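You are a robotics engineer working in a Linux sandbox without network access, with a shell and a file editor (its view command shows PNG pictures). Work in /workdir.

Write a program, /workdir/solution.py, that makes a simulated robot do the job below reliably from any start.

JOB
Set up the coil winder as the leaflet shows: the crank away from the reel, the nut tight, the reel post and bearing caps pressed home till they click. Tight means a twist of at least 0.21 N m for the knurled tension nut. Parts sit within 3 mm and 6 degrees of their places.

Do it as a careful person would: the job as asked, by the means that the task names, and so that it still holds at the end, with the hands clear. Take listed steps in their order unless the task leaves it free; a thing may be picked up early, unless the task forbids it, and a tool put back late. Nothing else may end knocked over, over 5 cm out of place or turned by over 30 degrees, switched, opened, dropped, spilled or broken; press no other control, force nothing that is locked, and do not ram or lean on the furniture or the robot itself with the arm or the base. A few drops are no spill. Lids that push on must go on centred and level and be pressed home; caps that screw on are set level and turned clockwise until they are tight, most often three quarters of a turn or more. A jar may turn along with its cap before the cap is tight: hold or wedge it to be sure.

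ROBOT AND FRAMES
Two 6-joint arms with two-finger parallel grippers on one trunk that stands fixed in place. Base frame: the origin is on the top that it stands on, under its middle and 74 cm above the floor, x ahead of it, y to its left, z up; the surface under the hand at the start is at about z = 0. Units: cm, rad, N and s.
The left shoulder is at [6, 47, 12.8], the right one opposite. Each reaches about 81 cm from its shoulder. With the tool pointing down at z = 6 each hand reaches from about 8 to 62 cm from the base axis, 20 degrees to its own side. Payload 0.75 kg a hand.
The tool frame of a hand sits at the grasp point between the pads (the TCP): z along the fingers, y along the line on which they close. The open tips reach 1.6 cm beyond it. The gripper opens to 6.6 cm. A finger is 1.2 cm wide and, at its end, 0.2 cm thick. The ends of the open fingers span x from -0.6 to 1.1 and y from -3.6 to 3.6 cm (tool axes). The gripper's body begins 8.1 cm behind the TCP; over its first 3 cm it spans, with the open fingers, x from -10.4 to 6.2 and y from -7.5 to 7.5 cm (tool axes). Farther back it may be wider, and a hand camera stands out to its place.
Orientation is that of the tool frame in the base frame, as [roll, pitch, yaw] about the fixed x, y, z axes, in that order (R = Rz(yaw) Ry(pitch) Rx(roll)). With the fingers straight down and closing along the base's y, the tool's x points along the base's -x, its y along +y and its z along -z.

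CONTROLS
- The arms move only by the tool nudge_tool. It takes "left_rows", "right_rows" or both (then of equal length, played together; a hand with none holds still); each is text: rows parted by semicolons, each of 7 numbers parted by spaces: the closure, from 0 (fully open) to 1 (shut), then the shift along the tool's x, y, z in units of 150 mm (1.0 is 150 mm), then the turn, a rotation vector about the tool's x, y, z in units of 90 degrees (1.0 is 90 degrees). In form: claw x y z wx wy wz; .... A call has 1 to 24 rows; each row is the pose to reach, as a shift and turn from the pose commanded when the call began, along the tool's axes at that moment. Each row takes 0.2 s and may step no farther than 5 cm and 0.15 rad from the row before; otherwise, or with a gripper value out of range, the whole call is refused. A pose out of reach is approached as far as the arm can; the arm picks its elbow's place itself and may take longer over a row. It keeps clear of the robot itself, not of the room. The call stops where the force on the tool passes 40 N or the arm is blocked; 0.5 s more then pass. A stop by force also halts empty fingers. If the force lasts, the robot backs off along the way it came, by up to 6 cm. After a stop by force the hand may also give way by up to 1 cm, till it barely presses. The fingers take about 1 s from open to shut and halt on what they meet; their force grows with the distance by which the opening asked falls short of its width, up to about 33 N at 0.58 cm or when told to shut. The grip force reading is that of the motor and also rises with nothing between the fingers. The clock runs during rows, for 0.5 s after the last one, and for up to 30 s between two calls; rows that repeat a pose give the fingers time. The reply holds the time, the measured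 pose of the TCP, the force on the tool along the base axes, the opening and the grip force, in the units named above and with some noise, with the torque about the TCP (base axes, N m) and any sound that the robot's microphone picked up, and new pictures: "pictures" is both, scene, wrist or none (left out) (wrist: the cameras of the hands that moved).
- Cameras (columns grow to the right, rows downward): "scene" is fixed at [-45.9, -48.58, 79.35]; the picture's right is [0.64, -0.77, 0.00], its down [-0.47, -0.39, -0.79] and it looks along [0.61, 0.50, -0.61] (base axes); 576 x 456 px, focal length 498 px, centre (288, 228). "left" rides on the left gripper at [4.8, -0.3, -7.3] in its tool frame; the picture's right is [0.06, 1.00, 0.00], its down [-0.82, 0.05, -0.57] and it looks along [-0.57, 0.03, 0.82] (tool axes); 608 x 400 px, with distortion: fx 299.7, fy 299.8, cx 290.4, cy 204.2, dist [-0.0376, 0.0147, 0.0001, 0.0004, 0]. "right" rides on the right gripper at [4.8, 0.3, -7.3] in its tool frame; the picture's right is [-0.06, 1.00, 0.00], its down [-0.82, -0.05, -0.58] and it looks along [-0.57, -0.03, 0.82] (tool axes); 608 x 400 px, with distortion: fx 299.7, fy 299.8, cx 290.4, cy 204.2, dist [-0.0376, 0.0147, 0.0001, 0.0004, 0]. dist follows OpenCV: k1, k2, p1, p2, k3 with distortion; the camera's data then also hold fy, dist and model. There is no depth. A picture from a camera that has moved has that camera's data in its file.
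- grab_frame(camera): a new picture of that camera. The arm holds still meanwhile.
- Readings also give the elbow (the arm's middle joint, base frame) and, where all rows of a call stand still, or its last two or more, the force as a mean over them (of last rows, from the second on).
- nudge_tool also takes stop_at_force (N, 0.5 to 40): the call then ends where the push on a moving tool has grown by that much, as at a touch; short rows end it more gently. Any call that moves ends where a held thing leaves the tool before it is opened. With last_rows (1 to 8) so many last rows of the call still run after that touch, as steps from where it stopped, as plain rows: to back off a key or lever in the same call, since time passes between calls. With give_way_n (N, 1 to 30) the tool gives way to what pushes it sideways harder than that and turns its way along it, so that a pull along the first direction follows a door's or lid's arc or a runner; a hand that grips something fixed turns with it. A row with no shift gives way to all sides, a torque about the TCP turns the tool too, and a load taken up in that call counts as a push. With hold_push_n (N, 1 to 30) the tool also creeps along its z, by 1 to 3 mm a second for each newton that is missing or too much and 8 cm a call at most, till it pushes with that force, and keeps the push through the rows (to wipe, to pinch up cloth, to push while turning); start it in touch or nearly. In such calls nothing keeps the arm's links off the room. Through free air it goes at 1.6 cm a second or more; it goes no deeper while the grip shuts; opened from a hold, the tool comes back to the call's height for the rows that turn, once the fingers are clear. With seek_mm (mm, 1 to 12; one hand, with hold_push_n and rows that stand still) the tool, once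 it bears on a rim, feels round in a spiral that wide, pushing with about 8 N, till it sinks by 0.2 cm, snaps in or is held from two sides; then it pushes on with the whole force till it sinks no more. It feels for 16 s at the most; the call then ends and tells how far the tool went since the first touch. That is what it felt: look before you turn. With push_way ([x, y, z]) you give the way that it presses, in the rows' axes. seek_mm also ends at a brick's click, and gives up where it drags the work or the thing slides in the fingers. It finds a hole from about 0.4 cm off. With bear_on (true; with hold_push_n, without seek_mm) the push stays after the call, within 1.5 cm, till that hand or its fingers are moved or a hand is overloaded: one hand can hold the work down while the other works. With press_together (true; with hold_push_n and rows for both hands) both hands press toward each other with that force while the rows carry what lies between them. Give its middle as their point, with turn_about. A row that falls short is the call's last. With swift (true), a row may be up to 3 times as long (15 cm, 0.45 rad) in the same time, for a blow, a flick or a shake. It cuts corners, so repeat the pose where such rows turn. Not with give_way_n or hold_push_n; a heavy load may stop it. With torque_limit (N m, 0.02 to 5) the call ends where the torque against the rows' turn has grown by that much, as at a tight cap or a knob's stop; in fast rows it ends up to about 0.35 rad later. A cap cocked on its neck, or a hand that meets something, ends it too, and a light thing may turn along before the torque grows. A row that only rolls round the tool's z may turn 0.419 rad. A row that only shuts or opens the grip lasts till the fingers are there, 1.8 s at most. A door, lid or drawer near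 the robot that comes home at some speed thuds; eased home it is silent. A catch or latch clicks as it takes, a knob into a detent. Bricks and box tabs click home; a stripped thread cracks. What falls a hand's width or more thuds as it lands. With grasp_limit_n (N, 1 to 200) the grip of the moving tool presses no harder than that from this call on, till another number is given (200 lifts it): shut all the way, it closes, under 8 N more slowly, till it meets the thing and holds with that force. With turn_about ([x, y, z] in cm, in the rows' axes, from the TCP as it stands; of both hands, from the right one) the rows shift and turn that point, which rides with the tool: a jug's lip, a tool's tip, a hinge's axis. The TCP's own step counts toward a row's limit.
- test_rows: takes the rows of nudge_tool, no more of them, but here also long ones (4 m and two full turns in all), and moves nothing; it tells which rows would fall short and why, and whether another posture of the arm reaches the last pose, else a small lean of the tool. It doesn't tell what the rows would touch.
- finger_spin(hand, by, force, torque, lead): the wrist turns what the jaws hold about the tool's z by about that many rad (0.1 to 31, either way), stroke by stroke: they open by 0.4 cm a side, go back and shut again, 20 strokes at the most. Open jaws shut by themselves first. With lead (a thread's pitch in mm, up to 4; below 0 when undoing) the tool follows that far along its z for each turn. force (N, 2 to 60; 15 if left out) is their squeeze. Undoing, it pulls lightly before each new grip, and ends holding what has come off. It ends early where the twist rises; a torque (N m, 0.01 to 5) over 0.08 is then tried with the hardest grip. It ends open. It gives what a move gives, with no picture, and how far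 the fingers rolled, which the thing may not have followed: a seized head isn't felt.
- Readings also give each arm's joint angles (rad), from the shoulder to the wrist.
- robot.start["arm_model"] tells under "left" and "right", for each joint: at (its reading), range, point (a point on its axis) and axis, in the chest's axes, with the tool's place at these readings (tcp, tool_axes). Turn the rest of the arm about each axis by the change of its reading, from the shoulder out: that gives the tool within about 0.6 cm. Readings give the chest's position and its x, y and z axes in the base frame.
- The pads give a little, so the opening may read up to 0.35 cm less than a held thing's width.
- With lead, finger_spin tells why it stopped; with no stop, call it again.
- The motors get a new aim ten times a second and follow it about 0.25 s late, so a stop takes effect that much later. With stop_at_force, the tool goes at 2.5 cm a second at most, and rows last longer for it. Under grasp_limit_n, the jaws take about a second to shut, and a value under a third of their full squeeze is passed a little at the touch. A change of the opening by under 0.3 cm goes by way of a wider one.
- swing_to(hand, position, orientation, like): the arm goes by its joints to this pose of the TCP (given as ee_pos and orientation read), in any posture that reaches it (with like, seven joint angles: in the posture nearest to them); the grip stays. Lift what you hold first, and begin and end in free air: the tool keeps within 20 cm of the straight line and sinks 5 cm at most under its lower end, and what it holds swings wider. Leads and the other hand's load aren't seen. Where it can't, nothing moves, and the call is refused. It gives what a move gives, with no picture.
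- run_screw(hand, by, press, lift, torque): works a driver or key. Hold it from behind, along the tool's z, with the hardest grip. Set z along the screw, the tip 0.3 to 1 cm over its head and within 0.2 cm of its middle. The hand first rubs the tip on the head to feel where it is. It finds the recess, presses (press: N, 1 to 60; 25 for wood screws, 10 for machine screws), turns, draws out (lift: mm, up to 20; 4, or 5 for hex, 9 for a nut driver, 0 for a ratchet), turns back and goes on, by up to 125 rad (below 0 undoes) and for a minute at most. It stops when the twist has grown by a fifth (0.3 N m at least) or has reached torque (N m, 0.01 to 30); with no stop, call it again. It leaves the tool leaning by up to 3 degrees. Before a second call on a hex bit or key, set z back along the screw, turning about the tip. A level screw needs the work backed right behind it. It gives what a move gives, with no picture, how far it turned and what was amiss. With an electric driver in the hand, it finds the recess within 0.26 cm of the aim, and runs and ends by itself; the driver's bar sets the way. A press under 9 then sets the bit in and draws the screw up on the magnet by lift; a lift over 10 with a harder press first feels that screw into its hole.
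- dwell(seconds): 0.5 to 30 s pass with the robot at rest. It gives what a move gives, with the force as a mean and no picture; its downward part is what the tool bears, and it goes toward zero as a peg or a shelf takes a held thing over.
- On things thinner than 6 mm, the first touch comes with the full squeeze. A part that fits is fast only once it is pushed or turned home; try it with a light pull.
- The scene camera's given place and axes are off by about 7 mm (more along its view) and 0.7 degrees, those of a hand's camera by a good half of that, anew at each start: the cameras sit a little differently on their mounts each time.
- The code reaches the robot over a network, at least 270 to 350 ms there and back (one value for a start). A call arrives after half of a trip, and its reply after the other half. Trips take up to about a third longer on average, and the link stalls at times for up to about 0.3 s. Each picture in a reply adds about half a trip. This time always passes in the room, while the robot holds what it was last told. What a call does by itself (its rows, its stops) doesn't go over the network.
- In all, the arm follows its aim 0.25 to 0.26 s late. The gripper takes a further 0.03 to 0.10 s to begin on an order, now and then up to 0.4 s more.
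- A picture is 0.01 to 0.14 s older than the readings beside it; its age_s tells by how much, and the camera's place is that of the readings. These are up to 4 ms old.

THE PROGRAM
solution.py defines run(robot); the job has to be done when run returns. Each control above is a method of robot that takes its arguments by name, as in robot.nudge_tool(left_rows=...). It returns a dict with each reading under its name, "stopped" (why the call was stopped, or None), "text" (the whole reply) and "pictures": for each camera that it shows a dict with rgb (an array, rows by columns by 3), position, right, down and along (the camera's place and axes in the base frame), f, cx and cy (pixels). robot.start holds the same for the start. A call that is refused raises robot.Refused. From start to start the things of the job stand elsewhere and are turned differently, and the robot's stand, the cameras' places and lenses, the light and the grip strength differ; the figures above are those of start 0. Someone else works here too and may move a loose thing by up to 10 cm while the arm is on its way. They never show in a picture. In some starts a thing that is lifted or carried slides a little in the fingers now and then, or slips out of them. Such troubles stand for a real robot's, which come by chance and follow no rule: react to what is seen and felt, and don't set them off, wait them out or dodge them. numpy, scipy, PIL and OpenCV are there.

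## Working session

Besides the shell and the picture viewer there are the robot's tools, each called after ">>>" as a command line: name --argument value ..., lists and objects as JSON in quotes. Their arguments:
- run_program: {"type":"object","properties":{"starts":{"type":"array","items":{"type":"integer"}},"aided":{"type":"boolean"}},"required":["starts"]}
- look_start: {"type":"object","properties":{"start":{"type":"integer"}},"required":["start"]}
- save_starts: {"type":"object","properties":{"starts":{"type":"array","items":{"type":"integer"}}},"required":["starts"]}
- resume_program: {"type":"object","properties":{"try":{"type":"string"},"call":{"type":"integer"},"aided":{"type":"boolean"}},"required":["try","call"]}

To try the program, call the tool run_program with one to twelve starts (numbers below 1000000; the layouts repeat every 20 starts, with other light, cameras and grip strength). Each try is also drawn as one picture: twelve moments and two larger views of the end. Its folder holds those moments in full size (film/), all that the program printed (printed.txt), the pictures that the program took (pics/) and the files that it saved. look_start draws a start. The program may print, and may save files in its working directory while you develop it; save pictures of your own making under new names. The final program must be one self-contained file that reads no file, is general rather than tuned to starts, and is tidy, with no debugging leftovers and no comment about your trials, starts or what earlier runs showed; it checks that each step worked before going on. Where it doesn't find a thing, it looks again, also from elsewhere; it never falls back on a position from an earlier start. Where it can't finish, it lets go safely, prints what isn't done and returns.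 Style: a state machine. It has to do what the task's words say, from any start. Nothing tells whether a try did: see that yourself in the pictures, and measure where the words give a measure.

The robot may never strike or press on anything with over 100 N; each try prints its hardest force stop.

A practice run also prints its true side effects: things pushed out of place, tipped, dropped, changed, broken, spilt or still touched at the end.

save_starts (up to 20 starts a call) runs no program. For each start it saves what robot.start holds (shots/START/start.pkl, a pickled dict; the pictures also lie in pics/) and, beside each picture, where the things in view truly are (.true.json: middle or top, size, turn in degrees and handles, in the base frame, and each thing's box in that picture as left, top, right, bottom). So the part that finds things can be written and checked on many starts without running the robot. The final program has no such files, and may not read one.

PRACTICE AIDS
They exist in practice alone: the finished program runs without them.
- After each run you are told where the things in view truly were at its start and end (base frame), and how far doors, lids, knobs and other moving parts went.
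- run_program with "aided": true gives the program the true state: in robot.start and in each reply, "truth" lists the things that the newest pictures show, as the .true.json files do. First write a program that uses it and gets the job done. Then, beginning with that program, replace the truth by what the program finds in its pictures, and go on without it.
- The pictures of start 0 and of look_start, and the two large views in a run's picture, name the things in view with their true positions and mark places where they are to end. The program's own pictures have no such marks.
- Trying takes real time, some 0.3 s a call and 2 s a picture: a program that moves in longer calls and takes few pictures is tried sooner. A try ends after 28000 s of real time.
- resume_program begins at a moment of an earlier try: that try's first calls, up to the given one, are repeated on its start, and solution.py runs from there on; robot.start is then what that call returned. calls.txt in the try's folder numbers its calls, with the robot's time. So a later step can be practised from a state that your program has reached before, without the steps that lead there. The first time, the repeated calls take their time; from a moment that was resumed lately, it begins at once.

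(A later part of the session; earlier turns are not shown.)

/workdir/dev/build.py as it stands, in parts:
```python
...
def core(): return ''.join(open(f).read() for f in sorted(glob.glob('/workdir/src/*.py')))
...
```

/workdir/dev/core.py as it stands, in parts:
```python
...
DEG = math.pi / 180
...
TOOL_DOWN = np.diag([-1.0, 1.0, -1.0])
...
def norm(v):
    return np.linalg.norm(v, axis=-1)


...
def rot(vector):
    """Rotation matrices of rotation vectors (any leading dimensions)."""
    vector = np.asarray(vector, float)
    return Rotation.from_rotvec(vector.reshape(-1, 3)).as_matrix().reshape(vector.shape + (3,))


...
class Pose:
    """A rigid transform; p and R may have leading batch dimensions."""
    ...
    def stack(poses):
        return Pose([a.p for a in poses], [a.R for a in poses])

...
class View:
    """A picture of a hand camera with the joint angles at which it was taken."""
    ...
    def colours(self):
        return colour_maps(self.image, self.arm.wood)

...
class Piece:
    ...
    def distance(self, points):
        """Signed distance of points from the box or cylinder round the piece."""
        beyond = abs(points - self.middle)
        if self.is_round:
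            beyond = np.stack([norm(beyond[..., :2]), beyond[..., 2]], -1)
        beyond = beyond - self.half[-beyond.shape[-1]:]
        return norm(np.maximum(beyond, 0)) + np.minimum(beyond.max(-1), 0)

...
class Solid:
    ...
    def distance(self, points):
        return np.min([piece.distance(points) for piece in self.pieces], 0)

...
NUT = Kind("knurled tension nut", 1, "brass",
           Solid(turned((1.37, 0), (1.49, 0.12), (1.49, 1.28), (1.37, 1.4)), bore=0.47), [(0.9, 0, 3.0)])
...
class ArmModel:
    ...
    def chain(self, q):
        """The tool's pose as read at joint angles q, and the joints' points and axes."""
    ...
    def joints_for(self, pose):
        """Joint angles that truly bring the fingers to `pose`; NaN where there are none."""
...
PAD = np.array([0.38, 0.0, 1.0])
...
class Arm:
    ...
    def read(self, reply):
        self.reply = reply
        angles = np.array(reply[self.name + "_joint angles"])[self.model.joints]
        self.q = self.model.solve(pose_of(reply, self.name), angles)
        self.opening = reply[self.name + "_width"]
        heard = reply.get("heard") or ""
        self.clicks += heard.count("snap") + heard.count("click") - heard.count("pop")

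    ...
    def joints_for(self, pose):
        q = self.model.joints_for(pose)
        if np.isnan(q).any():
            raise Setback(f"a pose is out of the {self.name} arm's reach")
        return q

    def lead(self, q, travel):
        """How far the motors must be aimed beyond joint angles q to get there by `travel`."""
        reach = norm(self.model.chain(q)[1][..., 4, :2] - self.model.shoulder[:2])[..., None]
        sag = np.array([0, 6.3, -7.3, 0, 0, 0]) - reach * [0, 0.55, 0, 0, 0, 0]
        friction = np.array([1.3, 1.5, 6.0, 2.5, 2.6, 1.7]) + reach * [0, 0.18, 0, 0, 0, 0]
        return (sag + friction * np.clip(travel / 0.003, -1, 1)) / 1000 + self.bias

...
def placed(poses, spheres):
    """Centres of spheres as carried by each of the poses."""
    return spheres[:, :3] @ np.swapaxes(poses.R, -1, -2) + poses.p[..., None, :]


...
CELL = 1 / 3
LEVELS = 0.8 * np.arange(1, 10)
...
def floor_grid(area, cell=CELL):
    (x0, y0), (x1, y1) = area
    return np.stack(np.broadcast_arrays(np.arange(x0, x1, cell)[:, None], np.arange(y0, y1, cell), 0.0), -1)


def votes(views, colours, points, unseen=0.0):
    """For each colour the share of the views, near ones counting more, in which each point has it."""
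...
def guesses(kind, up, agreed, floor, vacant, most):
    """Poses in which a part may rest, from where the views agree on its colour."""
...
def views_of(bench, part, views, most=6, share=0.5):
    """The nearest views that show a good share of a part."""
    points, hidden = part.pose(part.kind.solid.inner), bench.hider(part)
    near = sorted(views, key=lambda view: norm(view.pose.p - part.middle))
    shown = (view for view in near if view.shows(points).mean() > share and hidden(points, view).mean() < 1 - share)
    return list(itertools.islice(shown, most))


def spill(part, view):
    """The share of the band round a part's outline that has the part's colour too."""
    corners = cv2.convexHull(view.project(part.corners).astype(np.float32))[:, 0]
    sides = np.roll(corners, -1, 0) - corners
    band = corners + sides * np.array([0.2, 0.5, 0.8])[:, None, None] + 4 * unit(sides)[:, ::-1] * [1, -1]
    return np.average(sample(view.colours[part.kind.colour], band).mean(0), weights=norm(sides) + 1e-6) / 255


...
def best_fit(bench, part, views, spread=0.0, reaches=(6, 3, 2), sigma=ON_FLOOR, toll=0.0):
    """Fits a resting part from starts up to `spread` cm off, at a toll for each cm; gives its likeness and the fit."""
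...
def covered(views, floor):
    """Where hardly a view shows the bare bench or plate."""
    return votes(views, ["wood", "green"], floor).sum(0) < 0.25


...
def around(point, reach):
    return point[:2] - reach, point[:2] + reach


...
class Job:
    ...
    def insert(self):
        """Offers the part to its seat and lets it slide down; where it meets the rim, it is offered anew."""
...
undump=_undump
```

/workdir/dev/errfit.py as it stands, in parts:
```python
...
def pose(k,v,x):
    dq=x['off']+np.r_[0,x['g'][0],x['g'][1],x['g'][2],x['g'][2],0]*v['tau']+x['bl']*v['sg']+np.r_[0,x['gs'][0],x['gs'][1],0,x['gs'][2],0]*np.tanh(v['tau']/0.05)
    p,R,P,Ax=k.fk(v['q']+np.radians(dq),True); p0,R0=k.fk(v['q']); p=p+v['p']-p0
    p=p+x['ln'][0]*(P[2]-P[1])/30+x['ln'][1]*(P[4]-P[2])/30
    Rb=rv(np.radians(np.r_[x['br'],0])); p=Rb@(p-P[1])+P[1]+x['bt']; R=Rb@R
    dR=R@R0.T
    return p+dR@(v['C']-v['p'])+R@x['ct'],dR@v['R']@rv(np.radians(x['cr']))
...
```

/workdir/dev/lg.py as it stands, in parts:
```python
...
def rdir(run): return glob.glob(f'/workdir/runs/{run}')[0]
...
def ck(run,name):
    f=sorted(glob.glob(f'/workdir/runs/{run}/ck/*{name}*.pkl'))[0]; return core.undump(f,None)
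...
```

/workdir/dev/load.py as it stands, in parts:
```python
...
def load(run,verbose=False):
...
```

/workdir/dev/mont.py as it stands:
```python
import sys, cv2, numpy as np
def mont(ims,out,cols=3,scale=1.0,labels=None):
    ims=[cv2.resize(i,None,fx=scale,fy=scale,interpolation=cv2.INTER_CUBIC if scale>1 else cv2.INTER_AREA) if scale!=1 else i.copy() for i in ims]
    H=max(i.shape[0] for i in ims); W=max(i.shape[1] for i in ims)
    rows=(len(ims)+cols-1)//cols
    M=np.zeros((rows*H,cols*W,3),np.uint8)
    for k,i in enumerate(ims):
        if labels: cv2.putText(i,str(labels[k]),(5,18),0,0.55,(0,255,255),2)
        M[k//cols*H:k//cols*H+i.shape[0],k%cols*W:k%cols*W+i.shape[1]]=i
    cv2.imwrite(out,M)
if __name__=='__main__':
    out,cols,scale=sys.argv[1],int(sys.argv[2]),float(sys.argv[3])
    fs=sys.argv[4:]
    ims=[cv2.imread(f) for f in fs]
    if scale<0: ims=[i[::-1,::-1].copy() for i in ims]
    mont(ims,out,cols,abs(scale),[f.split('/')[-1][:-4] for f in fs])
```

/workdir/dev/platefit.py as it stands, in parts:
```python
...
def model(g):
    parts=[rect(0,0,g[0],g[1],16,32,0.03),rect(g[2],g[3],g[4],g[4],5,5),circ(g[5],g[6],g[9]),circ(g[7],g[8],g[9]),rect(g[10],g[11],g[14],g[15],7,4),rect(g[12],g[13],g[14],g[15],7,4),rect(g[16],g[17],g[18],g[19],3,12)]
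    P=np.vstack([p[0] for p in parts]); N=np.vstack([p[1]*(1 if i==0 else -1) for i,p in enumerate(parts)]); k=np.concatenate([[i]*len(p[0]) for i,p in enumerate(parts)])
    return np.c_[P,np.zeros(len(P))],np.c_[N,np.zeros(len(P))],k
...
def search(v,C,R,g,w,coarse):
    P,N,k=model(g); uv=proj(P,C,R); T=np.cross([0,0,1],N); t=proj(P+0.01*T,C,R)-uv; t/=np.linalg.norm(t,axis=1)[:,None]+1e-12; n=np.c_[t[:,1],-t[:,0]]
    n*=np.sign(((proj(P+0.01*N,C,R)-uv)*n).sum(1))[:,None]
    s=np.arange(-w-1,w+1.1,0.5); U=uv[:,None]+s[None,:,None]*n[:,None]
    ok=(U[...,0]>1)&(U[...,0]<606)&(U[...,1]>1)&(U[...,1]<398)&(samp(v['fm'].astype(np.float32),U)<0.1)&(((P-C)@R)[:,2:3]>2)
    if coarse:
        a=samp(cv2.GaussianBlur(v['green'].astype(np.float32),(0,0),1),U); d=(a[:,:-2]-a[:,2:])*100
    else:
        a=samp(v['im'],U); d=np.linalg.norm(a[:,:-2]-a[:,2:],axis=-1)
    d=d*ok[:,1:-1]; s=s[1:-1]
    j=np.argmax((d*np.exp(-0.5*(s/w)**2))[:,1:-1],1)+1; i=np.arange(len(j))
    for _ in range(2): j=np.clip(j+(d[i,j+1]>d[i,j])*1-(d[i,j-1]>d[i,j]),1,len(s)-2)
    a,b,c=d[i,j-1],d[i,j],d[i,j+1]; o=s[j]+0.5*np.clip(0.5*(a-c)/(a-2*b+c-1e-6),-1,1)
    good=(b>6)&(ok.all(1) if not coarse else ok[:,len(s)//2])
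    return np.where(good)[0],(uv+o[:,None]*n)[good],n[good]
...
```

View /workdir/v/g.png

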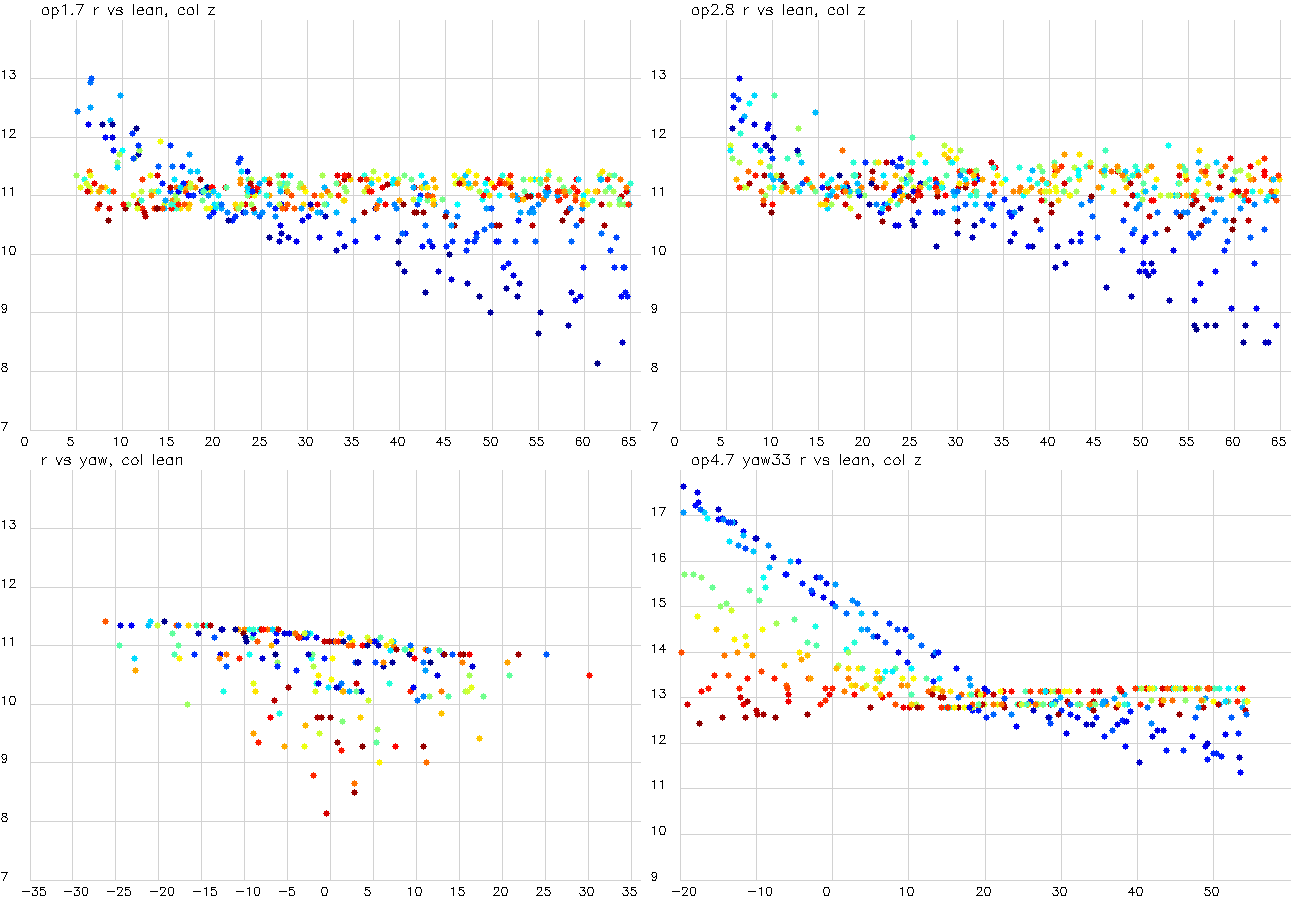

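```bash
cd /workdir && cat > dev/selffit2.py <<'EOF'
from lg import *
from scipy.optimize import least_squares
D=np.vstack([np.load('dev/sweep3.npy'),np.load('dev/sweep4.npy')]); D[:,6]+=0.035
R=rot(D[:,2:3]*Z)@rot(D[:,4:5]*X)@rot(D[:,3:4]*Y)@TOOL_DOWN; p=np.c_[D[:,6],0*D[:,6],D[:,1]]-R@PAD; half=D[:,5]/2
E=np.load('dev/sweep2.npy'); E=E[E[:,7]==1]
R=np.vstack([R,rot(E[:,3:4]*Z)@rot(E[:,4:5]*Y)@TOOL_DOWN]); p=np.vstack([p,np.c_[E[:,6],0*E[:,6],E[:,2]]]); half=np.r_[half,3.3*(1-E[:,5])]
P=Pose(p,R); pad=norm((p+R@PAD)[:,:2]); w=np.where(pad<14,1,0.4)
def gaps(x,f,idx=slice(None)):
    h=x[2:].reshape(-1,4); c=placed(P[idx],h)+P.R[idx][:,None,:,1]*(half[idx][:,None]*f)[...,None]
    c[...,2]-=np.clip(c[...,2],x[0],x[1]); return norm(c)-h[:,3]
if __name__=='__main__':
  rng=np.random.default_rng(int(sys.argv[1]))
  H=[[0.4,0.2,1,11],[0,0.6,-2.5,12],[-.3,1,-6,13]]; B=[[0,4,-9.5,13],[0,-4,-9.5,13],[5,0,-8,12],[-8,0,-12,12]]
  H=np.array(H+[[a,-b,c,d] for a,b,c,d in H]+B); f=np.r_[1,1,1,-1,-1,-1,0,0,0,0]; x0=np.r_[4,9,H.ravel()]
  for k in range(4):
    idx=rng.permutation(len(p))[:2000]
    r=least_squares(lambda x:np.r_[gaps(x,f,idx).min(1)*w[idx],0.02*(x-x0)],x0+.4*rng.normal(size=len(x0)),loss='soft_l1',f_scale=.1,max_nfev=60); g=gaps(r.x,f); e=g.min(1)
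    print(round(r.cost,1),r.x[:2].round(2),r.x[2:].reshape(-1,4).round(2).tolist(),np.percentile(e,[0,1,10,90,99,100]).round(2),np.percentile(e[pad<14],[0,1,10,90,99,100]).round(2),np.bincount(g.argmin(1)),flush=True)
EOF
(./py dev/selffit2.py 0 > /tmp/s0.txt &); ./py dev/selffit2.py 1; sleep 5; cat /tmp/s0.txt
```

```text
51.3 [6.06 5.55] [[1.35, 2.06, 1.33, 10.04], [-0.95, 0.56, -2.71, 12.45], [0.47, 1.34, -4.25, 12.7], [0.41, -0.67, 1.31, 11.22], [1.51, -1.78, -2.79, 11.67], [-0.01, -1.35, -6.49, 13.38], [0.73, 2.46, -11.68, 14.43], [1.77, -2.88, -10.84, 13.31], [-1.92, 3.44, -7.5, 11.23], [-8.1, -0.15, -12.56, 12.37]] [-3.96 -2.34 -0.58  0.79  2.41  3.93] [-3.96 -3.01 -0.57  0.53  1.04  1.82] [415  79 656 901 663 224 349 554   9  15]
51.9 [5.7  5.33] [[0.36, 1.08, 1.08, 10.79], [-0.06, 0.4, -2.32, 11.85], [-0.12, 0.72, -4.1, 13.32], [0.26, -0.58, 1.29, 11.33], [1.7, -1.98, -3.31, 11.69], [-0.08, -1.48, -6.61, 13.35], [0.57, 2.18, -12.14, 14.76], [0.89, -3.15, -10.21, 14.07], [-1.55, -1.54, -6.86, 13.5], [-8.58, -0.25, -13.08, 12.67]] [-3.68 -2.22 -0.55  0.86  2.35  3.39] [-3.68 -2.84 -0.53  0.61  1.08  1.78] [352   0 906 956 549 130 379 543  37  13]
54.9 [5.45 5.32] [[0.13, 0.75, 0.69, 11.32], [0.39, 0.83, -3.38, 12.73], [-0.65, 1.65, -6.66, 13.02], [0.76, -1.04, 1.73, 10.73], [0.91, -1.52, -3.4, 12.35], [0.26, -1.04, -6.69, 12.99], [1.23, 3.75, -10.78, 13.96], [0.47, -3.14, -9.96, 14.36], [-1.25, 3.14, -9.0, 12.97], [-7.87, 0.25, -9.93, 13.65]] [-3.76 -2.44 -0.61  0.84  2.32  5.13] [-3.76 -2.77 -0.53  0.56  1.06  1.72] [472 671  79 819 634   4 414 715   6  51]
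52.6 [5.78 5.51] [[1.66, 2.41, 0.39, 10.05], [-1.11, 0.79, -2.6, 12.14], [1.16, 1.92, -4.55, 12.18], [0.71, -0.61, 1.71, 10.77], [0.51, -0.98, -2.74, 12.54], [-0.07, -0.52, -6.45, 12.24], [1.0, 2.26, -12.46, 14.34], [0.13, -3.13, -10.24, 14.66], [-3.65, 2.66, -11.04, 12.67], [-8.07, -1.36, -12.0, 13.03]] [-3.62 -2.13 -0.57  0.83  2.38  3.69] [-3.62 -2.65 -0.53  0.55  1.2   2.3 ] [398  97 513 882 894   0 341 702  15  23]
54.9 [5.58 5.55] [[0.6, 4.11, -1.11, 8.79], [-0.11, 0.26, -1.66, 12.73], [1.0, 2.33, -6.62, 12.53], [0.28, -0.59, 1.32, 11.3], [2.14, -2.31, -2.55, 10.96], [-0.27, -1.1, -5.8, 13.29], [0.85, 1.6, -13.09, 14.49], [1.16, -3.36, -9.63, 13.54], [-2.05, 1.24, -9.49, 13.92], [-8.29, -0.16, -12.97, 12.31]] [-3.79 -2.19 -0.57  0.84  2.38  3.43] [-3.79 -2.76 -0.53  0.58  1.47  2.12] [  1 882 403 899 492 204 279 673  18  14]
52.8 [5.86 5.41] [[0.13, 0.81, 1.08, 11.03], [0.22, 0.88, -3.87, 12.93], [-0.15, 0.42, -6.9, 12.33], [0.79, -1.14, 1.51, 10.86], [0.23, 0.49, -2.8, 11.6], [1.18, -1.87, -3.83, 12.18], [0.61, 2.36, -12.1, 14.75], [0.68, -3.77, -9.4, 13.98], [-1.06, 0.18, -6.79, 14.5], [-8.47, 0.21, -12.19, 13.6]] [-3.89 -2.37 -0.6   0.82  2.46  3.43] [-3.89 -2.88 -0.54  0.6   1.07  1.69] [434 822   0 917   0 464 576 438 186  28]
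51.7 [6.09 5.56] [[1.11, 1.86, 1.82, 9.89], [-0.0, 0.6, -2.94, 12.9], [-0.76, 0.63, -6.15, 11.67], [0.49, -0.8, 1.42, 11.1], [-0.0, -1.08, -3.2, 12.15], [1.95, -2.21, -3.06, 11.31], [0.01, 2.72, -11.63, 15.07], [0.22, -3.22, -10.51, 14.67], [-2.91, -0.72, -7.28, 13.45], [-8.85, 1.04, -12.61, 12.85]] [-3.87 -2.38 -0.61  0.77  2.29  3.62] [-3.87 -2.97 -0.52  0.51  1.    1.81] [347 838   0 886  54 512 518 667  31  12]
53.3 [5.75 5.56] [[0.87, 1.78, 1.21, 10.4], [0.55, 1.24, -3.89, 12.57], [-0.65, 0.93, -6.22, 13.76], [0.55, -0.71, 1.57, 10.94], [1.19, -1.42, -2.78, 11.98], [-0.5, -0.81, -6.89, 13.85], [0.4, 2.73, -11.74, 14.66], [0.41, -2.67, -10.33, 14.3], [-0.89, -4.19, -12.44, 11.28], [-7.69, -0.23, -12.75, 12.51]] [-3.89 -2.24 -0.57  0.82  2.46  3.78] [-3.89 -2.97 -0.54  0.53  1.    2.17] [417 427 205 842 822 169 340 631   0  12]
```

```bash
cd /workdir && python3 - <<'EOF'
s=open('dev/selffit2.py').read()
s=s.replace("E=E[E[:,7]==1]","E=E[E[:,7]==1][:0]")
s=s.replace("h=x[2:].reshape","h=x[3:].reshape").replace("    c[...,2]-=np.clip(c[...,2],x[0],x[1]); return norm(c)-h[:,3]","    q=np.stack([norm(c[...,:2])-x[2],np.maximum(c[...,2]-x[1],x[0]-c[...,2])],-1); return norm(np.maximum(q,0))+np.minimum(q.max(-1),0)-h[:,3]")
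s=s.replace("x0=np.r_[4,9,H.ravel()]","H[:,3]-=9.5; x0=np.r_[3,8,9.5,H.ravel()]").replace("r.x[:2]","r.x[:3]").replace("r.x[2:]","r.x[3:]").replace("range(4)","range(2)")
open('dev/selffit2.py','w').write(s)
EOF
(./py dev/selffit2.py 0 > /tmp/s0.txt &); ./py dev/selffit2.py 1; sleep 5; cat /tmp/s0.txt
```

```text
20.6 [4.07 8.83 8.96] [[1.84, 2.52, 1.82, 0.4], [-0.16, 0.57, -1.74, 3.34], [0.49, 0.92, -6.2, 3.83], [0.72, -0.81, 1.27, 1.95], [1.38, -1.67, -0.73, 1.96], [0.64, -0.84, -5.34, 3.95], [0.35, 7.52, -8.78, 2.39], [-0.33, -6.64, -12.16, 5.56], [4.7, 0.78, -9.39, 2.7], [-8.0, 0.0, -12.0, 2.5]] [-1.4  -0.76 -0.3   0.41  0.85  1.62] [-1.4  -0.79 -0.3   0.32  0.58  0.86] [265 389 195 617 431 724  55  62 131]
21.6 [4.15 8.8  8.81] [[1.93, 2.75, 1.87, 0.41], [-0.53, 0.05, -1.51, 3.82], [0.77, 1.08, -5.44, 3.69], [0.5, -0.74, 1.11, 2.35], [1.72, -1.97, -0.85, 1.83], [0.39, -0.56, -5.49, 4.33], [0.33, 7.86, -8.9, 2.47], [0.47, -5.96, -12.4, 6.18], [4.34, 0.8, -10.31, 3.63], [-8.0, 0.0, -12.0, 2.5]] [-1.5  -0.8  -0.33  0.39  0.91  1.72] [-1.5  -0.76 -0.32  0.31  0.57  0.83] [246 408 236 654 369 702  57  79 118]
21.2 [4.06 8.9  8.96] [[1.96, 2.71, 1.83, 0.25], [0.48, 1.14, -1.49, 2.69], [-0.74, -0.54, -5.69, 5.16], [0.53, -0.76, 1.1, 2.18], [1.7, -1.94, -0.69, 1.65], [0.91, -1.04, -5.3, 3.64], [0.94, 7.46, -9.24, 2.81], [-0.74, -7.43, -11.58, 4.74], [3.51, 0.04, -11.73, 5.05], [-8.0, 0.0, -12.0, 2.5]] [-1.43 -0.83 -0.32  0.4   0.95  1.8 ] [-1.43 -0.79 -0.32  0.28  0.61  0.83] [226 363 544 691 381 417  64  54 129]
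20.9 [4.1  8.72 8.81] [[2.05, 2.85, 1.9, 0.25], [0.35, 1.18, -1.35, 2.87], [0.64, 1.05, -6.14, 3.85], [0.99, -0.39, 1.46, 1.75], [1.1, -1.42, -0.92, 2.41], [0.66, -0.84, -5.29, 4.09], [0.33, 7.74, -8.75, 2.41], [-1.37, -6.29, -14.08, 7.68], [4.42, 0.54, -9.76, 3.3], [-8.0, 0.0, -12.0, 2.5]] [-1.44 -0.76 -0.28  0.45  0.85  1.57] [-1.44 -0.75 -0.27  0.33  0.72  1.06] [196 281 197 639 573 720  54  66 143]
```

```bash
cd /workdir && cat > /tmp/t5.py <<'EOF'
import sys; sys.path.insert(0,'/workdir/dev')
from lg import *
arms=[]
for f in glob.glob('/tmp/A*.pkl'):
    c=core.undump(f,None); arms.append((f[5:],[a for a in c.arms if a.name=='left'][0]))
for r in ('024_start9','024_start15','024_start4','024_start6','024_start14','023_start11','023_start12','023_start16','023_start18'):
    c=ck(r,'choose'); arms.append((r,[a for a in c.arms if a.name=='left'][0]))
E=[]
for n,a in arms:
    e=[]
    for lean in (17,35,55):
        R=rot(-65*DEG*Z)@rot(lean*DEG*Y)@TOOL_DOWN; T=Pose(a.model.shoulder*[1,1,0]+rot(-80*DEG*Z)@[10.75,0,3.5]-R@PAD,R)
        q=a.joints_for(T); a.bias=np.zeros(6); aim=a.model.chain(q+a.lead(q,q-a.joints_for(T+Z)))[0]
        e+=[norm((aim(PAD)-a.model.shoulder)[:2])-10.75,aim(PAD)[2]-3.5]
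    E.append(e)
    if n.startswith('024'): print(n,np.round(e,2))
print(np.sort(np.array(E),0).T.round(1))
EOF
./py /tmp/t5.py
```

```text
Traceback (most recent call last):
  File "/tmp/t5.py", line 5, in <module>
    c=core.undump(f,None); arms.append((f[5:],[a for a in c.arms if a.name=='left'][0]))
                                                          ^^^^^^
AttributeError: 'list' object has no attribute 'arms'
```

```bash
cd /workdir && sed -i "s#/tmp/A\*.pkl#/tmp/A[0-9]*.pkl#" /tmp/t5.py && sed -i "s#c=core.undump(f,None); arms.append((f\[5:\],#c=core.undump(f,None)\n    if hasattr(c,'arms'): arms.append((f[5:],#" /tmp/t5.py && ./py /tmp/t5.py
```

```text
024_start9 [ 0.19  0.    0.19 -0.01  0.19 -0.02]
024_start15 [-0.23  0.28 -0.11  0.45  0.06  0.6 ]
024_start4 [ 0.21 -0.3   0.11 -0.35 -0.01 -0.37]
024_start6 [-0.28  0.07 -0.17  0.24 -0.04  0.38]
024_start14 [ 0.09 -0.06  0.16 -0.04  0.18 -0.03]
[[-1.3 -1.2 -1.2 -0.4 -0.3 -0.3 -0.3 -0.3 -0.3 -0.2 -0.2 -0.2  0.1  0.1  0.1  0.1  0.2  0.2  0.2  0.2  0.3  0.3  0.3  0.3  0.4  0.4  0.4  0.5  0.6  0.7  1. ]
 [-0.3 -0.3 -0.3 -0.2 -0.2 -0.2 -0.2 -0.2 -0.1 -0.1 -0.1 -0.1 -0.1 -0.  -0.  -0.   0.   0.   0.   0.1  0.1  0.1  0.2  0.2  0.2  0.2  0.3  0.3  0.3  0.4  0.4]
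 [-1.1 -1.1 -1.1 -0.4 -0.2 -0.2 -0.2 -0.1 -0.1 -0.1 -0.1 -0.1  0.   0.1  0.1  0.1  0.2  0.2  0.2  0.2  0.2  0.3  0.3  0.3  0.4  0.4  0.6  0.6  0.7  0.7  0.9]
 [-0.5 -0.3 -0.3 -0.3 -0.3 -0.3 -0.2 -0.2 -0.1 -0.1 -0.1 -0.1 -0.1 -0.  -0.  -0.  -0.   0.1  0.1  0.2  0.2  0.3  0.4  0.4  0.4  0.4  0.4  0.5  0.6  0.7  0.7]
 [-0.8 -0.8 -0.8 -0.4 -0.1 -0.1 -0.1 -0.  -0.  -0.  -0.   0.   0.1  0.1  0.1  0.1  0.1  0.1  0.2  0.2  0.2  0.3  0.3  0.3  0.3  0.5  0.5  0.6  0.7  0.8  0.8]
 [-0.7 -0.5 -0.4 -0.4 -0.3 -0.3 -0.3 -0.3 -0.2 -0.1 -0.1 -0.1 -0.1 -0.  -0.  -0.   0.   0.1  0.2  0.3  0.4  0.4  0.5  0.5  0.5  0.5  0.5  0.6  0.9  1.   1.1]]
```

```bash
cd /workdir; grep -i "found\|gone\|examined" runs/024_start2/notes.txt | cut -c1-130; grep "^555 \|^580 " runs/024_start2/notes.txt | cut -c1-130; grep -i "nut" runs/024_start2/notes.txt | tail -n +4 | cut -c1-130 | head; ls runs/024_start2/dbg | grep exam | tr '\n' ' '
```

```text
43 117s  found guide pin 0.89 [12.68 23.03  2.3 ] 0.00 T[-1.82 -1.28  0.  ] y20.0 t0
43 117s  found bearing cap 0.87 [ 40.11 -28.83   0.9 ] 0.01 T[ 2.94  2.26 -0.04] y-32.0 t0
43 117s  found winder upright 0.86 [28.46 55.69  3.9 ] 0.01 T[-6.58  0.13  0.  ] y15.0 t0
43 117s  found bearing cap 0.84 [37.26  6.46  0.91] 0.01 T[-0.61  1.4  -0.05] y-79.0 t0
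43 117s  found blue collar 0.84 [27.27 46.21  0.6 ] 0.00 T[-4.67  0.9   0.  ] y107.0 t0
43 117s  found guide roller 0.83 [11.67 -8.91  1.  ] 0.00 T[ 1.34 -0.91  0.05] y-133.0 t0
43 117s  found cork brake disc 0.80 [18.02 24.46  0.39] 0.01 T[-2.24 -0.6   0.05] y106.0 t0
43 117s  found winder upright 0.78 [44.33 38.18  0.8 ] 90.02 T[-4.28  2.21  0.03] y-34.0 t90
43 117s  found copper wire reel 0.78 [6.66 8.73 2.  ] 0.00 T[-0.65 -2.34 -0.01] y-19.0 t0
43 117s  found crank mandrel 0.77 [ 32.9  -18.22   3.  ] 90.01 T[ 1.98 -8.8   0.03] y-90.0 t8
43 117s  found reel post 0.72 [25.05 35.78  4.7 ] 0.01 T[-3.53  0.15 -0.03] y17.0 t0
43 117s  found guide roller 0.70 [ 21.19 -30.2    0.99] 0.00 T[3.1  0.05 0.06] y-53.0 t0
43 117s  found knurled tension nut 0.64 [36.34 23.36  0.7 ] 0.01 T[-2.37  1.38 -0.02] y27.0 t0
43 117s  found guide pin 0.58 [12.15 34.77  0.6 ] 90.00 T[-6.53 -1.69  0.  ] y11.0 t90
366 747s examined reel post 0.00 reel post 0.74 [14.07  0.29  4.71]
555 1077s > search cpu 64
580 1144s  has bearing cap 0.87 [ 40.11 -28.83   0.9 ] 0.01 T[ 2.94  2.26 -0.04] y-32.0 t0
580 1144s  has winder upright 0.86 [28.46 55.69  3.9 ] 0.01 T[-6.58  0.13  0.  ] y15.0 t0
580 1144s  has bearing cap 0.84 [37.26  6.46  0.91] 0.01 T[-0.61  1.4  -0.05] y-79.0 t0
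580 1144s  has winder upright 0.78 [44.33 38.18  0.8 ] 90.02 T[-4.28  2.21  0.03] y-34.0 t90
580 1144s  has crank mandrel 0.77 [ 32.9  -18.22   3.  ] 90.01 T[ 1.98 -8.8   0.03] y-90.0 t8
580 1144s > choose cpu 67
580 1144s > search cpu 67
551 1060s  has knurled tension nut 0.55 [36.38 23.36  0.7 ] 0.00 T[-2.81  1.37 -0.01] y27.0 t0
605 1215s  has knurled tension nut 0.56 [36.34 23.36  0.7 ] 0.00 T[-2.44  1.43 -0.  ] y27.0 t0
635 1300s  has knurled tension nut 0.52 [36.37 23.36  0.7 ] 0.00 T[-2.69  1.43 -0.  ] y27.0 t0
0047_00_examine.jpg 0047_01_examine.jpg 0047_02_examine.jpg 0081_03_examine.jpg 0081_04_examine.jpg 0081_05_examine.jpg 0110_06_examine.jpg 0110_07_examine.jpg 0110_08_examine.jpg 0366_35_examine.jpg 0366_36_examine.jpg 0366_37_examine.jpg 0555_57_examine.jpg 0555_58_examine.jpg 0555_59_examine.jpg 0609_60_examine.jpg 0609_61_examine.jpg 0609_62_examine.jpg 0639_63_examine.jpg 0639_64_examine.jpg 0639_65_examine.jpg 
```

```bash
cd /workdir && python3 dev/mont.py v/m.jpg 2 0.55 runs/024_start2/dbg/0047_0[012]*.jpg runs/024_start2/dbg/0555_57*.jpg; sed -n 1,206p src/b_camera.py
```

```text
# ------------------------------------------------------------------------------------ pictures

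class Lens:
    """Projection between a hand camera's own frame and its picture."""

    def __init__(self, picture):
        self.focal = np.array([picture["f"], picture.get("fy", picture["f"])])
        self.centre = np.array([picture["cx"], picture["cy"]]) - 0.5
        self.dist = np.array(picture.get("dist", np.zeros(5)), float)
        self.shape = picture["rgb"].shape[:2]

    def project(self, points):
        flat = np.clip(points[..., :2] / np.maximum(points[..., 2:], 0.2), -3, 3)
        x, y = flat[..., 0], flat[..., 1]
        k1, k2, p1, p2, k3 = self.dist
        r2 = np.minimum(x * x + y * y, 2.0)
        gain = 1 + r2 * (k1 + r2 * (k2 + r2 * k3))
        bent = np.stack([x * gain + 2 * p1 * x * y + p2 * (r2 + 2 * x * x),
                         y * gain + 2 * p2 * x * y + p1 * (r2 + 2 * y * y)], -1)
        return bent * self.focal + self.centre

    def ray(self, pixels):
        pixels = np.asarray(pixels, float)
        rays = np.ones(pixels.shape[:-1] + (3,))
        rays[..., :2] = (pixels - self.centre) / self.focal
        for _ in range(3):
            rays[..., :2] += (pixels - self.project(rays)) / self.focal
        return unit(rays)


def sample(image, pixels):
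    """Bilinear samples of an image, zero outside it."""
    flat = np.asarray(pixels, np.float32).reshape(-1, 2)
    grid = np.zeros((len(flat) // 1024 + 1, 1024, 2), np.float32)
    grid.reshape(-1, 2)[:len(flat)] = flat
    values = cv2.remap(image, grid, None, cv2.INTER_LINEAR)
    return values.reshape((-1,) + image.shape[2:])[:len(flat)].reshape(pixels.shape[:-1] + image.shape[2:])


def edge_normals(lens, points, tangents):
    """Pixels of edge points given in the camera's frame, and the edges' normals in the picture."""
    pixels = lens.project(points)
    along = unit(lens.project(points + 0.01 * tangents) - pixels)
    return pixels, np.stack([along[:, 1], -along[:, 0]], -1)


def edge_peaks(image, pixels, normals, reach, keep=3):
    """The strongest colour steps within `reach` pixels along each normal: offsets and heights."""
    offsets = np.arange(-reach - 1.5, reach + 1.6, 0.5)
    along = np.stack([-normals[:, 1], normals[:, 0]], -1)[:, None]
    line = pixels[:, None] + offsets[:, None] * normals[:, None]
    profile = sum(sample(image, line + side * along).astype(np.float32) for side in (-1, 0, 1)) / 3
    slope = norm(profile[:, 2:] - profile[:, :-2])
    before, at, after = slope[:, :-2], slope[:, 1:-1], slope[:, 2:]
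    height = np.where((at >= before) & (at > after), at, 0)
    place = offsets[2:-2] + 0.25 * (before - after) / np.minimum(before - 2 * at + after, -1e-6)
    best = np.argsort(-height * np.exp(-0.5 * (offsets[2:-2] / reach) ** 2), axis=1)[:, :keep]
    return np.take_along_axis(place, best, 1), np.take_along_axis(height, best, 1)


def ramp(value, low, high):
    return np.clip((value - low) / (high - low), 0, 1)


def tones(rgb):
    """Redness, yellowness and brightness as logarithms, which light and colour cast only shift."""
    red, green, blue = np.moveaxis(np.log(rgb.astype(np.float32) + 8), -1, 0)
    return np.stack([red - green, green - blue, green], -1)


def colour_maps(image, wood):
    """How well each pixel suits each material, from 0 to 255; `wood` holds the bench top's tones."""
    red, yellow, light = np.moveaxis(tones(image) - wood, -1, 0)
    blue = ramp(yellow, -0.45, -0.6)
    green = ramp(red - 0.65 * np.minimum(yellow, 0), -0.17, -0.3)
    grey = ramp(yellow, -0.08, -0.2) * (1 - blue) * (1 - green)
    metal = ramp(red + yellow, -0.03, -0.13) * (1 - blue) * (1 - green)
    brass = ramp(yellow - np.maximum(red, 0), 0.14, 0.26)
    orange = ramp(red - 0.25 * yellow, 0.14, 0.24)
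    plain = (1 - brass) * (1 - orange)
    maps = dict(blue=blue, green=green, metal=metal, brass=brass, orange=orange,
                white=grey * ramp(light, -0.4, 0.25), black=grey * ramp(light, 0, -0.5),
                cork=plain * ramp(red + yellow, -0.06, 0.2),
                wood=plain * (1 - grey) * (1 - blue) * (1 - green) * ramp(light, -1.2, -0.8))
    return {name: (255 * share).astype(np.uint8) for name, share in maps.items()}


# Outline of the finger on the tool's +y side as its camera sees it, y counted from the pad:
# two points of the outer edge, the two corners of the tip, and a point of the inner edge.
FINGER_OUTLINE = np.array([[1.14, 0.811, 0.16], [0.852, 0.183, 1.6], [0.897, -0.007, 1.6],
                           [-0.131, -0.012, 1.6], [-1.899, 0.485, -3.22]])
FULL_OPENING = 6.6


def finger_outline(side, opening):
    return (FINGER_OUTLINE + opening / 2 * Y) * [1, side, 1]


class View:
    """A picture of a hand camera with the joint angles at which it was taken."""

    def __init__(self, arm, rgb, q, opening):
        self.arm, self.lens, self.q, self.opening = arm, arm.lens, q, opening
        self.image = cv2.GaussianBlur(np.ascontiguousarray(rgb, np.uint8), (0, 0), 0.7)
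        self.update()

    def update(self):
        """Takes the camera's pose, and the area its fingers leave free, from the arm's model."""
        model = self.arm.model
        self.tool = model.tool(self.q)
        self.pose = self.tool @ model.mount
        rows, columns = self.lens.shape
        self.free = np.zeros(self.lens.shape, np.uint8)
        self.free[2:-2, 2:-2] = 255
        for side in (-1, 1):
            outer, top, _, corner, inner = pixels = self.lens.project(
                model.mount.inv()(finger_outline(side, self.opening)))
            shoulder = outer + (outer - top) * 28 / max(outer[1] - top[1], 1)
            border = columns * (0.5 + side)
            shape = np.vstack([[border, shoulder[1]], shoulder, pixels, corner + 3 * (inner - corner),
                               [border, 2 * rows]]).round().astype(np.int32)
            cv2.fillPoly(self.free, [shape], 0)
            cv2.polylines(self.free, [shape], True, 0, 5)

    @cached_property
    def colours(self):
        return colour_maps(self.image, self.arm.wood)

    def local(self, points):
        return (points - self.pose.p) @ self.pose.R

    def project(self, points):
        return self.lens.project(self.local(points))

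    def shows(self, points):
        local = self.local(points)
        return (sample(self.free, self.lens.project(local)) == 255) & (local[..., 2] > 2)

    def on_plane(self, pixels, height):
        rays = self.lens.ray(pixels) @ self.pose.R.T
        return self.pose.p + rays * ((height - self.pose.p[2]) / np.minimum(rays[..., 2:], -0.05))


@dataclass
class Fit:
    """A shape's pose as fitted to pictures; `support` is the share of its edges that were found."""
    pose: Pose
    support: float
    count: int
    information: np.ndarray


MIN_EDGE = 3.0
FREE = np.array([3, 3, 3, 0.2, 0.2, 0.2])


def match_edges(shape, pose, view, reach, hidden):
    """Edge offsets found in one view, and their derivative by a step of the shape's pose."""
    points, tangents = shape.edges(pose.inv()(view.pose.p))
    points, tangents = pose(points), tangents @ pose.R.T
    local = view.local(points)
    pixels, normals = edge_normals(view.lens, local, tangents @ view.pose.R)
    use = local[:, 2] > 2
    for side in (-1, 0, 1):
        use &= sample(view.free, pixels + side * min(reach, 4) * normals) == 255
    if hidden and use.any():
        use[use] = ~hidden(points[use], view)
    points, local, pixels, normals = points[use], local[use], pixels[use], normals[use]
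    offsets, heights = edge_peaks(view.image, pixels, normals, reach)
    slope = np.c_[normals, -(normals * local[:, :2]).sum(1) / local[:, 2]] * view.lens.focal[0] / local[:, 2:]
    slope = slope @ view.pose.R.T
    return offsets, heights, np.c_[slope, np.cross(points - pose.p, slope)]


def edge_support(found, slope):
    """The share of edges found, with half the say for the direction in which the fewest were."""
    across = (unit(slope[:, :2]) @ circle(1, count=24)[:12, :2].T) ** 4
    return float(found.mean() + ((found @ across + found.mean()) / (across.sum(0) + 1)).min()) / 2


def fit_shape(shape, guess, views, sigma, reaches=(4, 2), hidden=None, axes=np.eye(3), start=None):
    """Fits a shape's edges to views. `sigma` tells how far, along and about `axes`, `guess` may be off."""
    both = np.kron(np.eye(2), axes)
    stiffness = both @ np.diag(np.asarray(sigma, float) ** -2) @ both.T
    pose, support, count, information = start or guess, 0.0, 0, np.zeros((6, 6))
    for reach in reaches:
        matches = [match_edges(shape, pose, view, reach, hidden) for view in views]
        offsets, heights, slope = (np.concatenate(parts) for parts in zip(*matches))
        count = len(offsets)
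        if count < 8:
            return Fit(pose, 0.0, count, np.zeros((6, 6)))
        trust = np.where(heights > MIN_EDGE, heights / (heights + 12), 0)
        trust *= heights / (heights.max(1, keepdims=True) + 1e-9)
        strayed, step = pose.minus(guess), np.zeros(6)
        for spread in np.geomspace(0.7 * reach, max(0.2 * reach, 0.6), 6):
            misses = offsets - (slope @ step)[:, None]
            weights = trust * np.exp(-0.5 * (misses / spread) ** 2)
            weights /= (weights.sum(1, keepdims=True) + 0.3) * max(spread, 0.8) ** 2
            information = slope.T @ (slope * weights.sum(1)[:, None])
            pull = slope.T @ (weights * misses).sum(1) - stiffness @ (strayed + step)
            step += np.linalg.solve(information + stiffness, pull)
        support = edge_support(((abs(misses) < max(0.2 * reach, 1.0)) & (trust > 0.1)).any(1), slope)
        pose = pose.moved(step)
    return Fit(pose, support, count, information)
```

View /workdir/v/m.jpg

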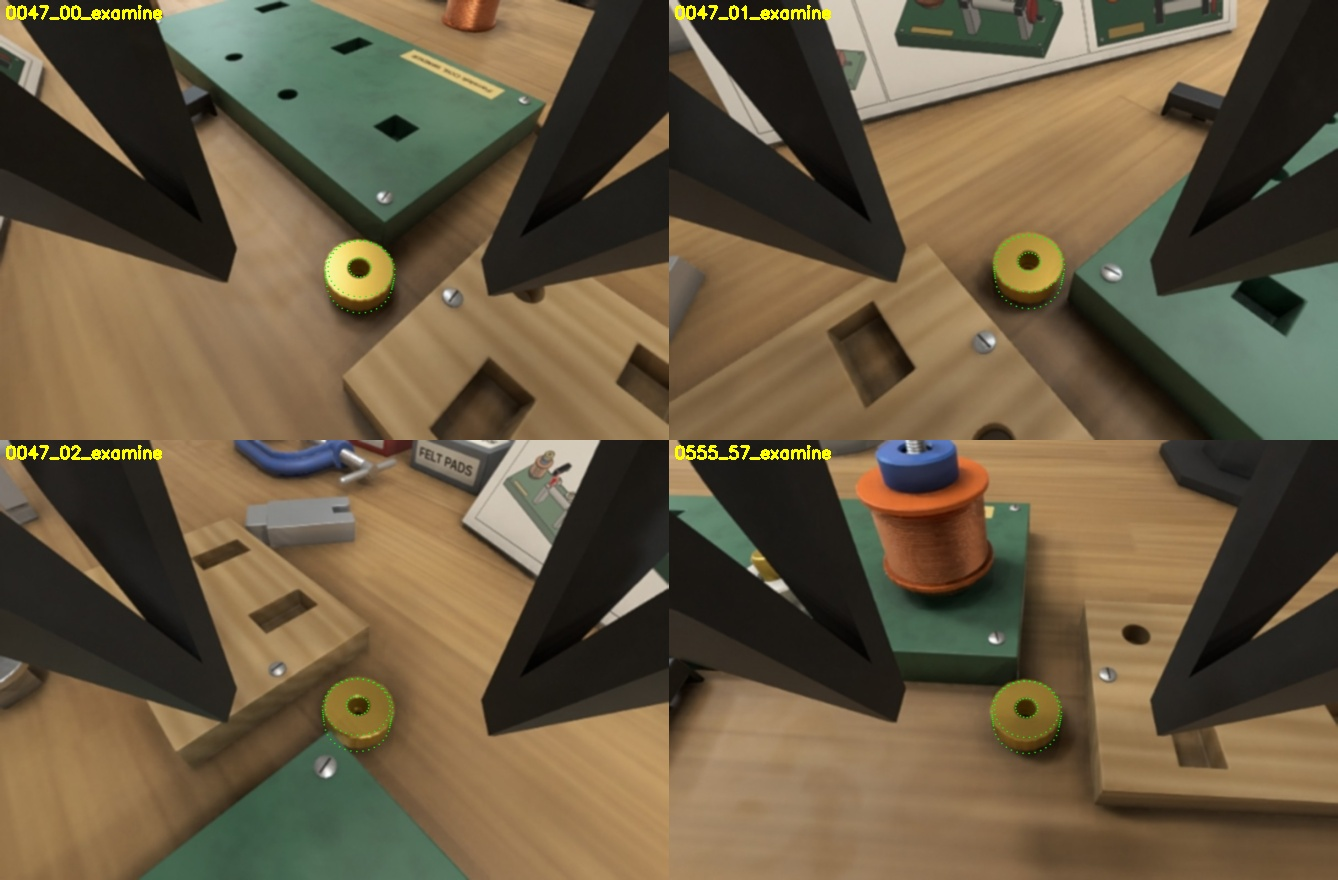

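```bash
cd /workdir && cat >> dev/lg.py <<'EOF'
def shown(run,job,n,tag=''):
    f=open(rdir(run)+'/shown.pkl','rb'); out=[]
    while True:
        try: d=pickle.load(f)
        except Exception: return out
        if (n is None or d['n']==n) and tag in d['tag']:
            v=View([a for a in job.arms if a.name==d['arm']][0],np.zeros((400,608,3),np.uint8),d['q'],d['opening']); v.image=cv2.imdecode(d['png'],1); v.d=d; v.poses=[Pose(*p) for p in d['poses']]; out.append(v)
EOF
cat > /tmp/t6.py <<'EOF'
import sys; sys.path.insert(0,'/workdir/dev')
from lg import *
j=ck('024_start2','choose'); b=j.bench; nut=[p for p in b.parts if p.kind is NUT][0]; b.parts.remove(nut); ims=[]
for n in (47,555):
    V=shown('024_start2',j,n); s,f=best_fit(b,nut,V); print(s,f.support,votes(V,['brass'],f.pose(NUT.solid.inner)).mean(),[spill(nut,v) for v in V],len(views_of(b,nut,V)))
    floor=b.floor(floor_grid(around(nut.middle,5+NUT.solid.radius))); cov=covered(V,floor); print(cov.mean(),(CELL*ndimage.distance_transform_edt(cov)).max())
    bulk=CELL*ndimage.distance_transform_edt(cov)>4; bb=CELL*ndimage.distance_transform_edt(~bulk)>4; print(bb.mean(),bb[20,20],b.clutter.distance(floor+14*Z)[20,20])
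    ag=np.stack([votes(V,['brass'],floor+h*Z) for h in LEVELS],1)[0]; print([g.p for g in guesses(NUT,Z,ag,floor,bb,5)])
    ims.append(np.hstack([np.dstack([v.colours['orange'],v.colours['wood']//2,v.colours['brass']])[::-1,::-1][100:300,200:420] for v in V]))
cv2.imwrite('v/g.png',np.vstack(ims)); print(j.arms[1].wood)
EOF
./py /tmp/t6.py
```

```text
0.4584473854940325 0.4591941402889318 0.959721 [np.float64(0.0018456945600627685), np.float64(0.004080279954334978), np.float64(0.0)] 3
0.07625 1.3333333333333333
0.93125 True 19.92063
[array([36.404, 23.43 ,  0.   ])]
0.47198311500431733 0.4727675338339531 0.8917094 [np.float64(0.0036292093299948093), np.float64(0.00025608937896177584), np.float64(0.0)] 3
0.070625 1.201850425154663
0.93125 True 19.92063
[array([36.404, 23.43 ,  0.   ])]
[0.202 0.32  4.92 ]
```

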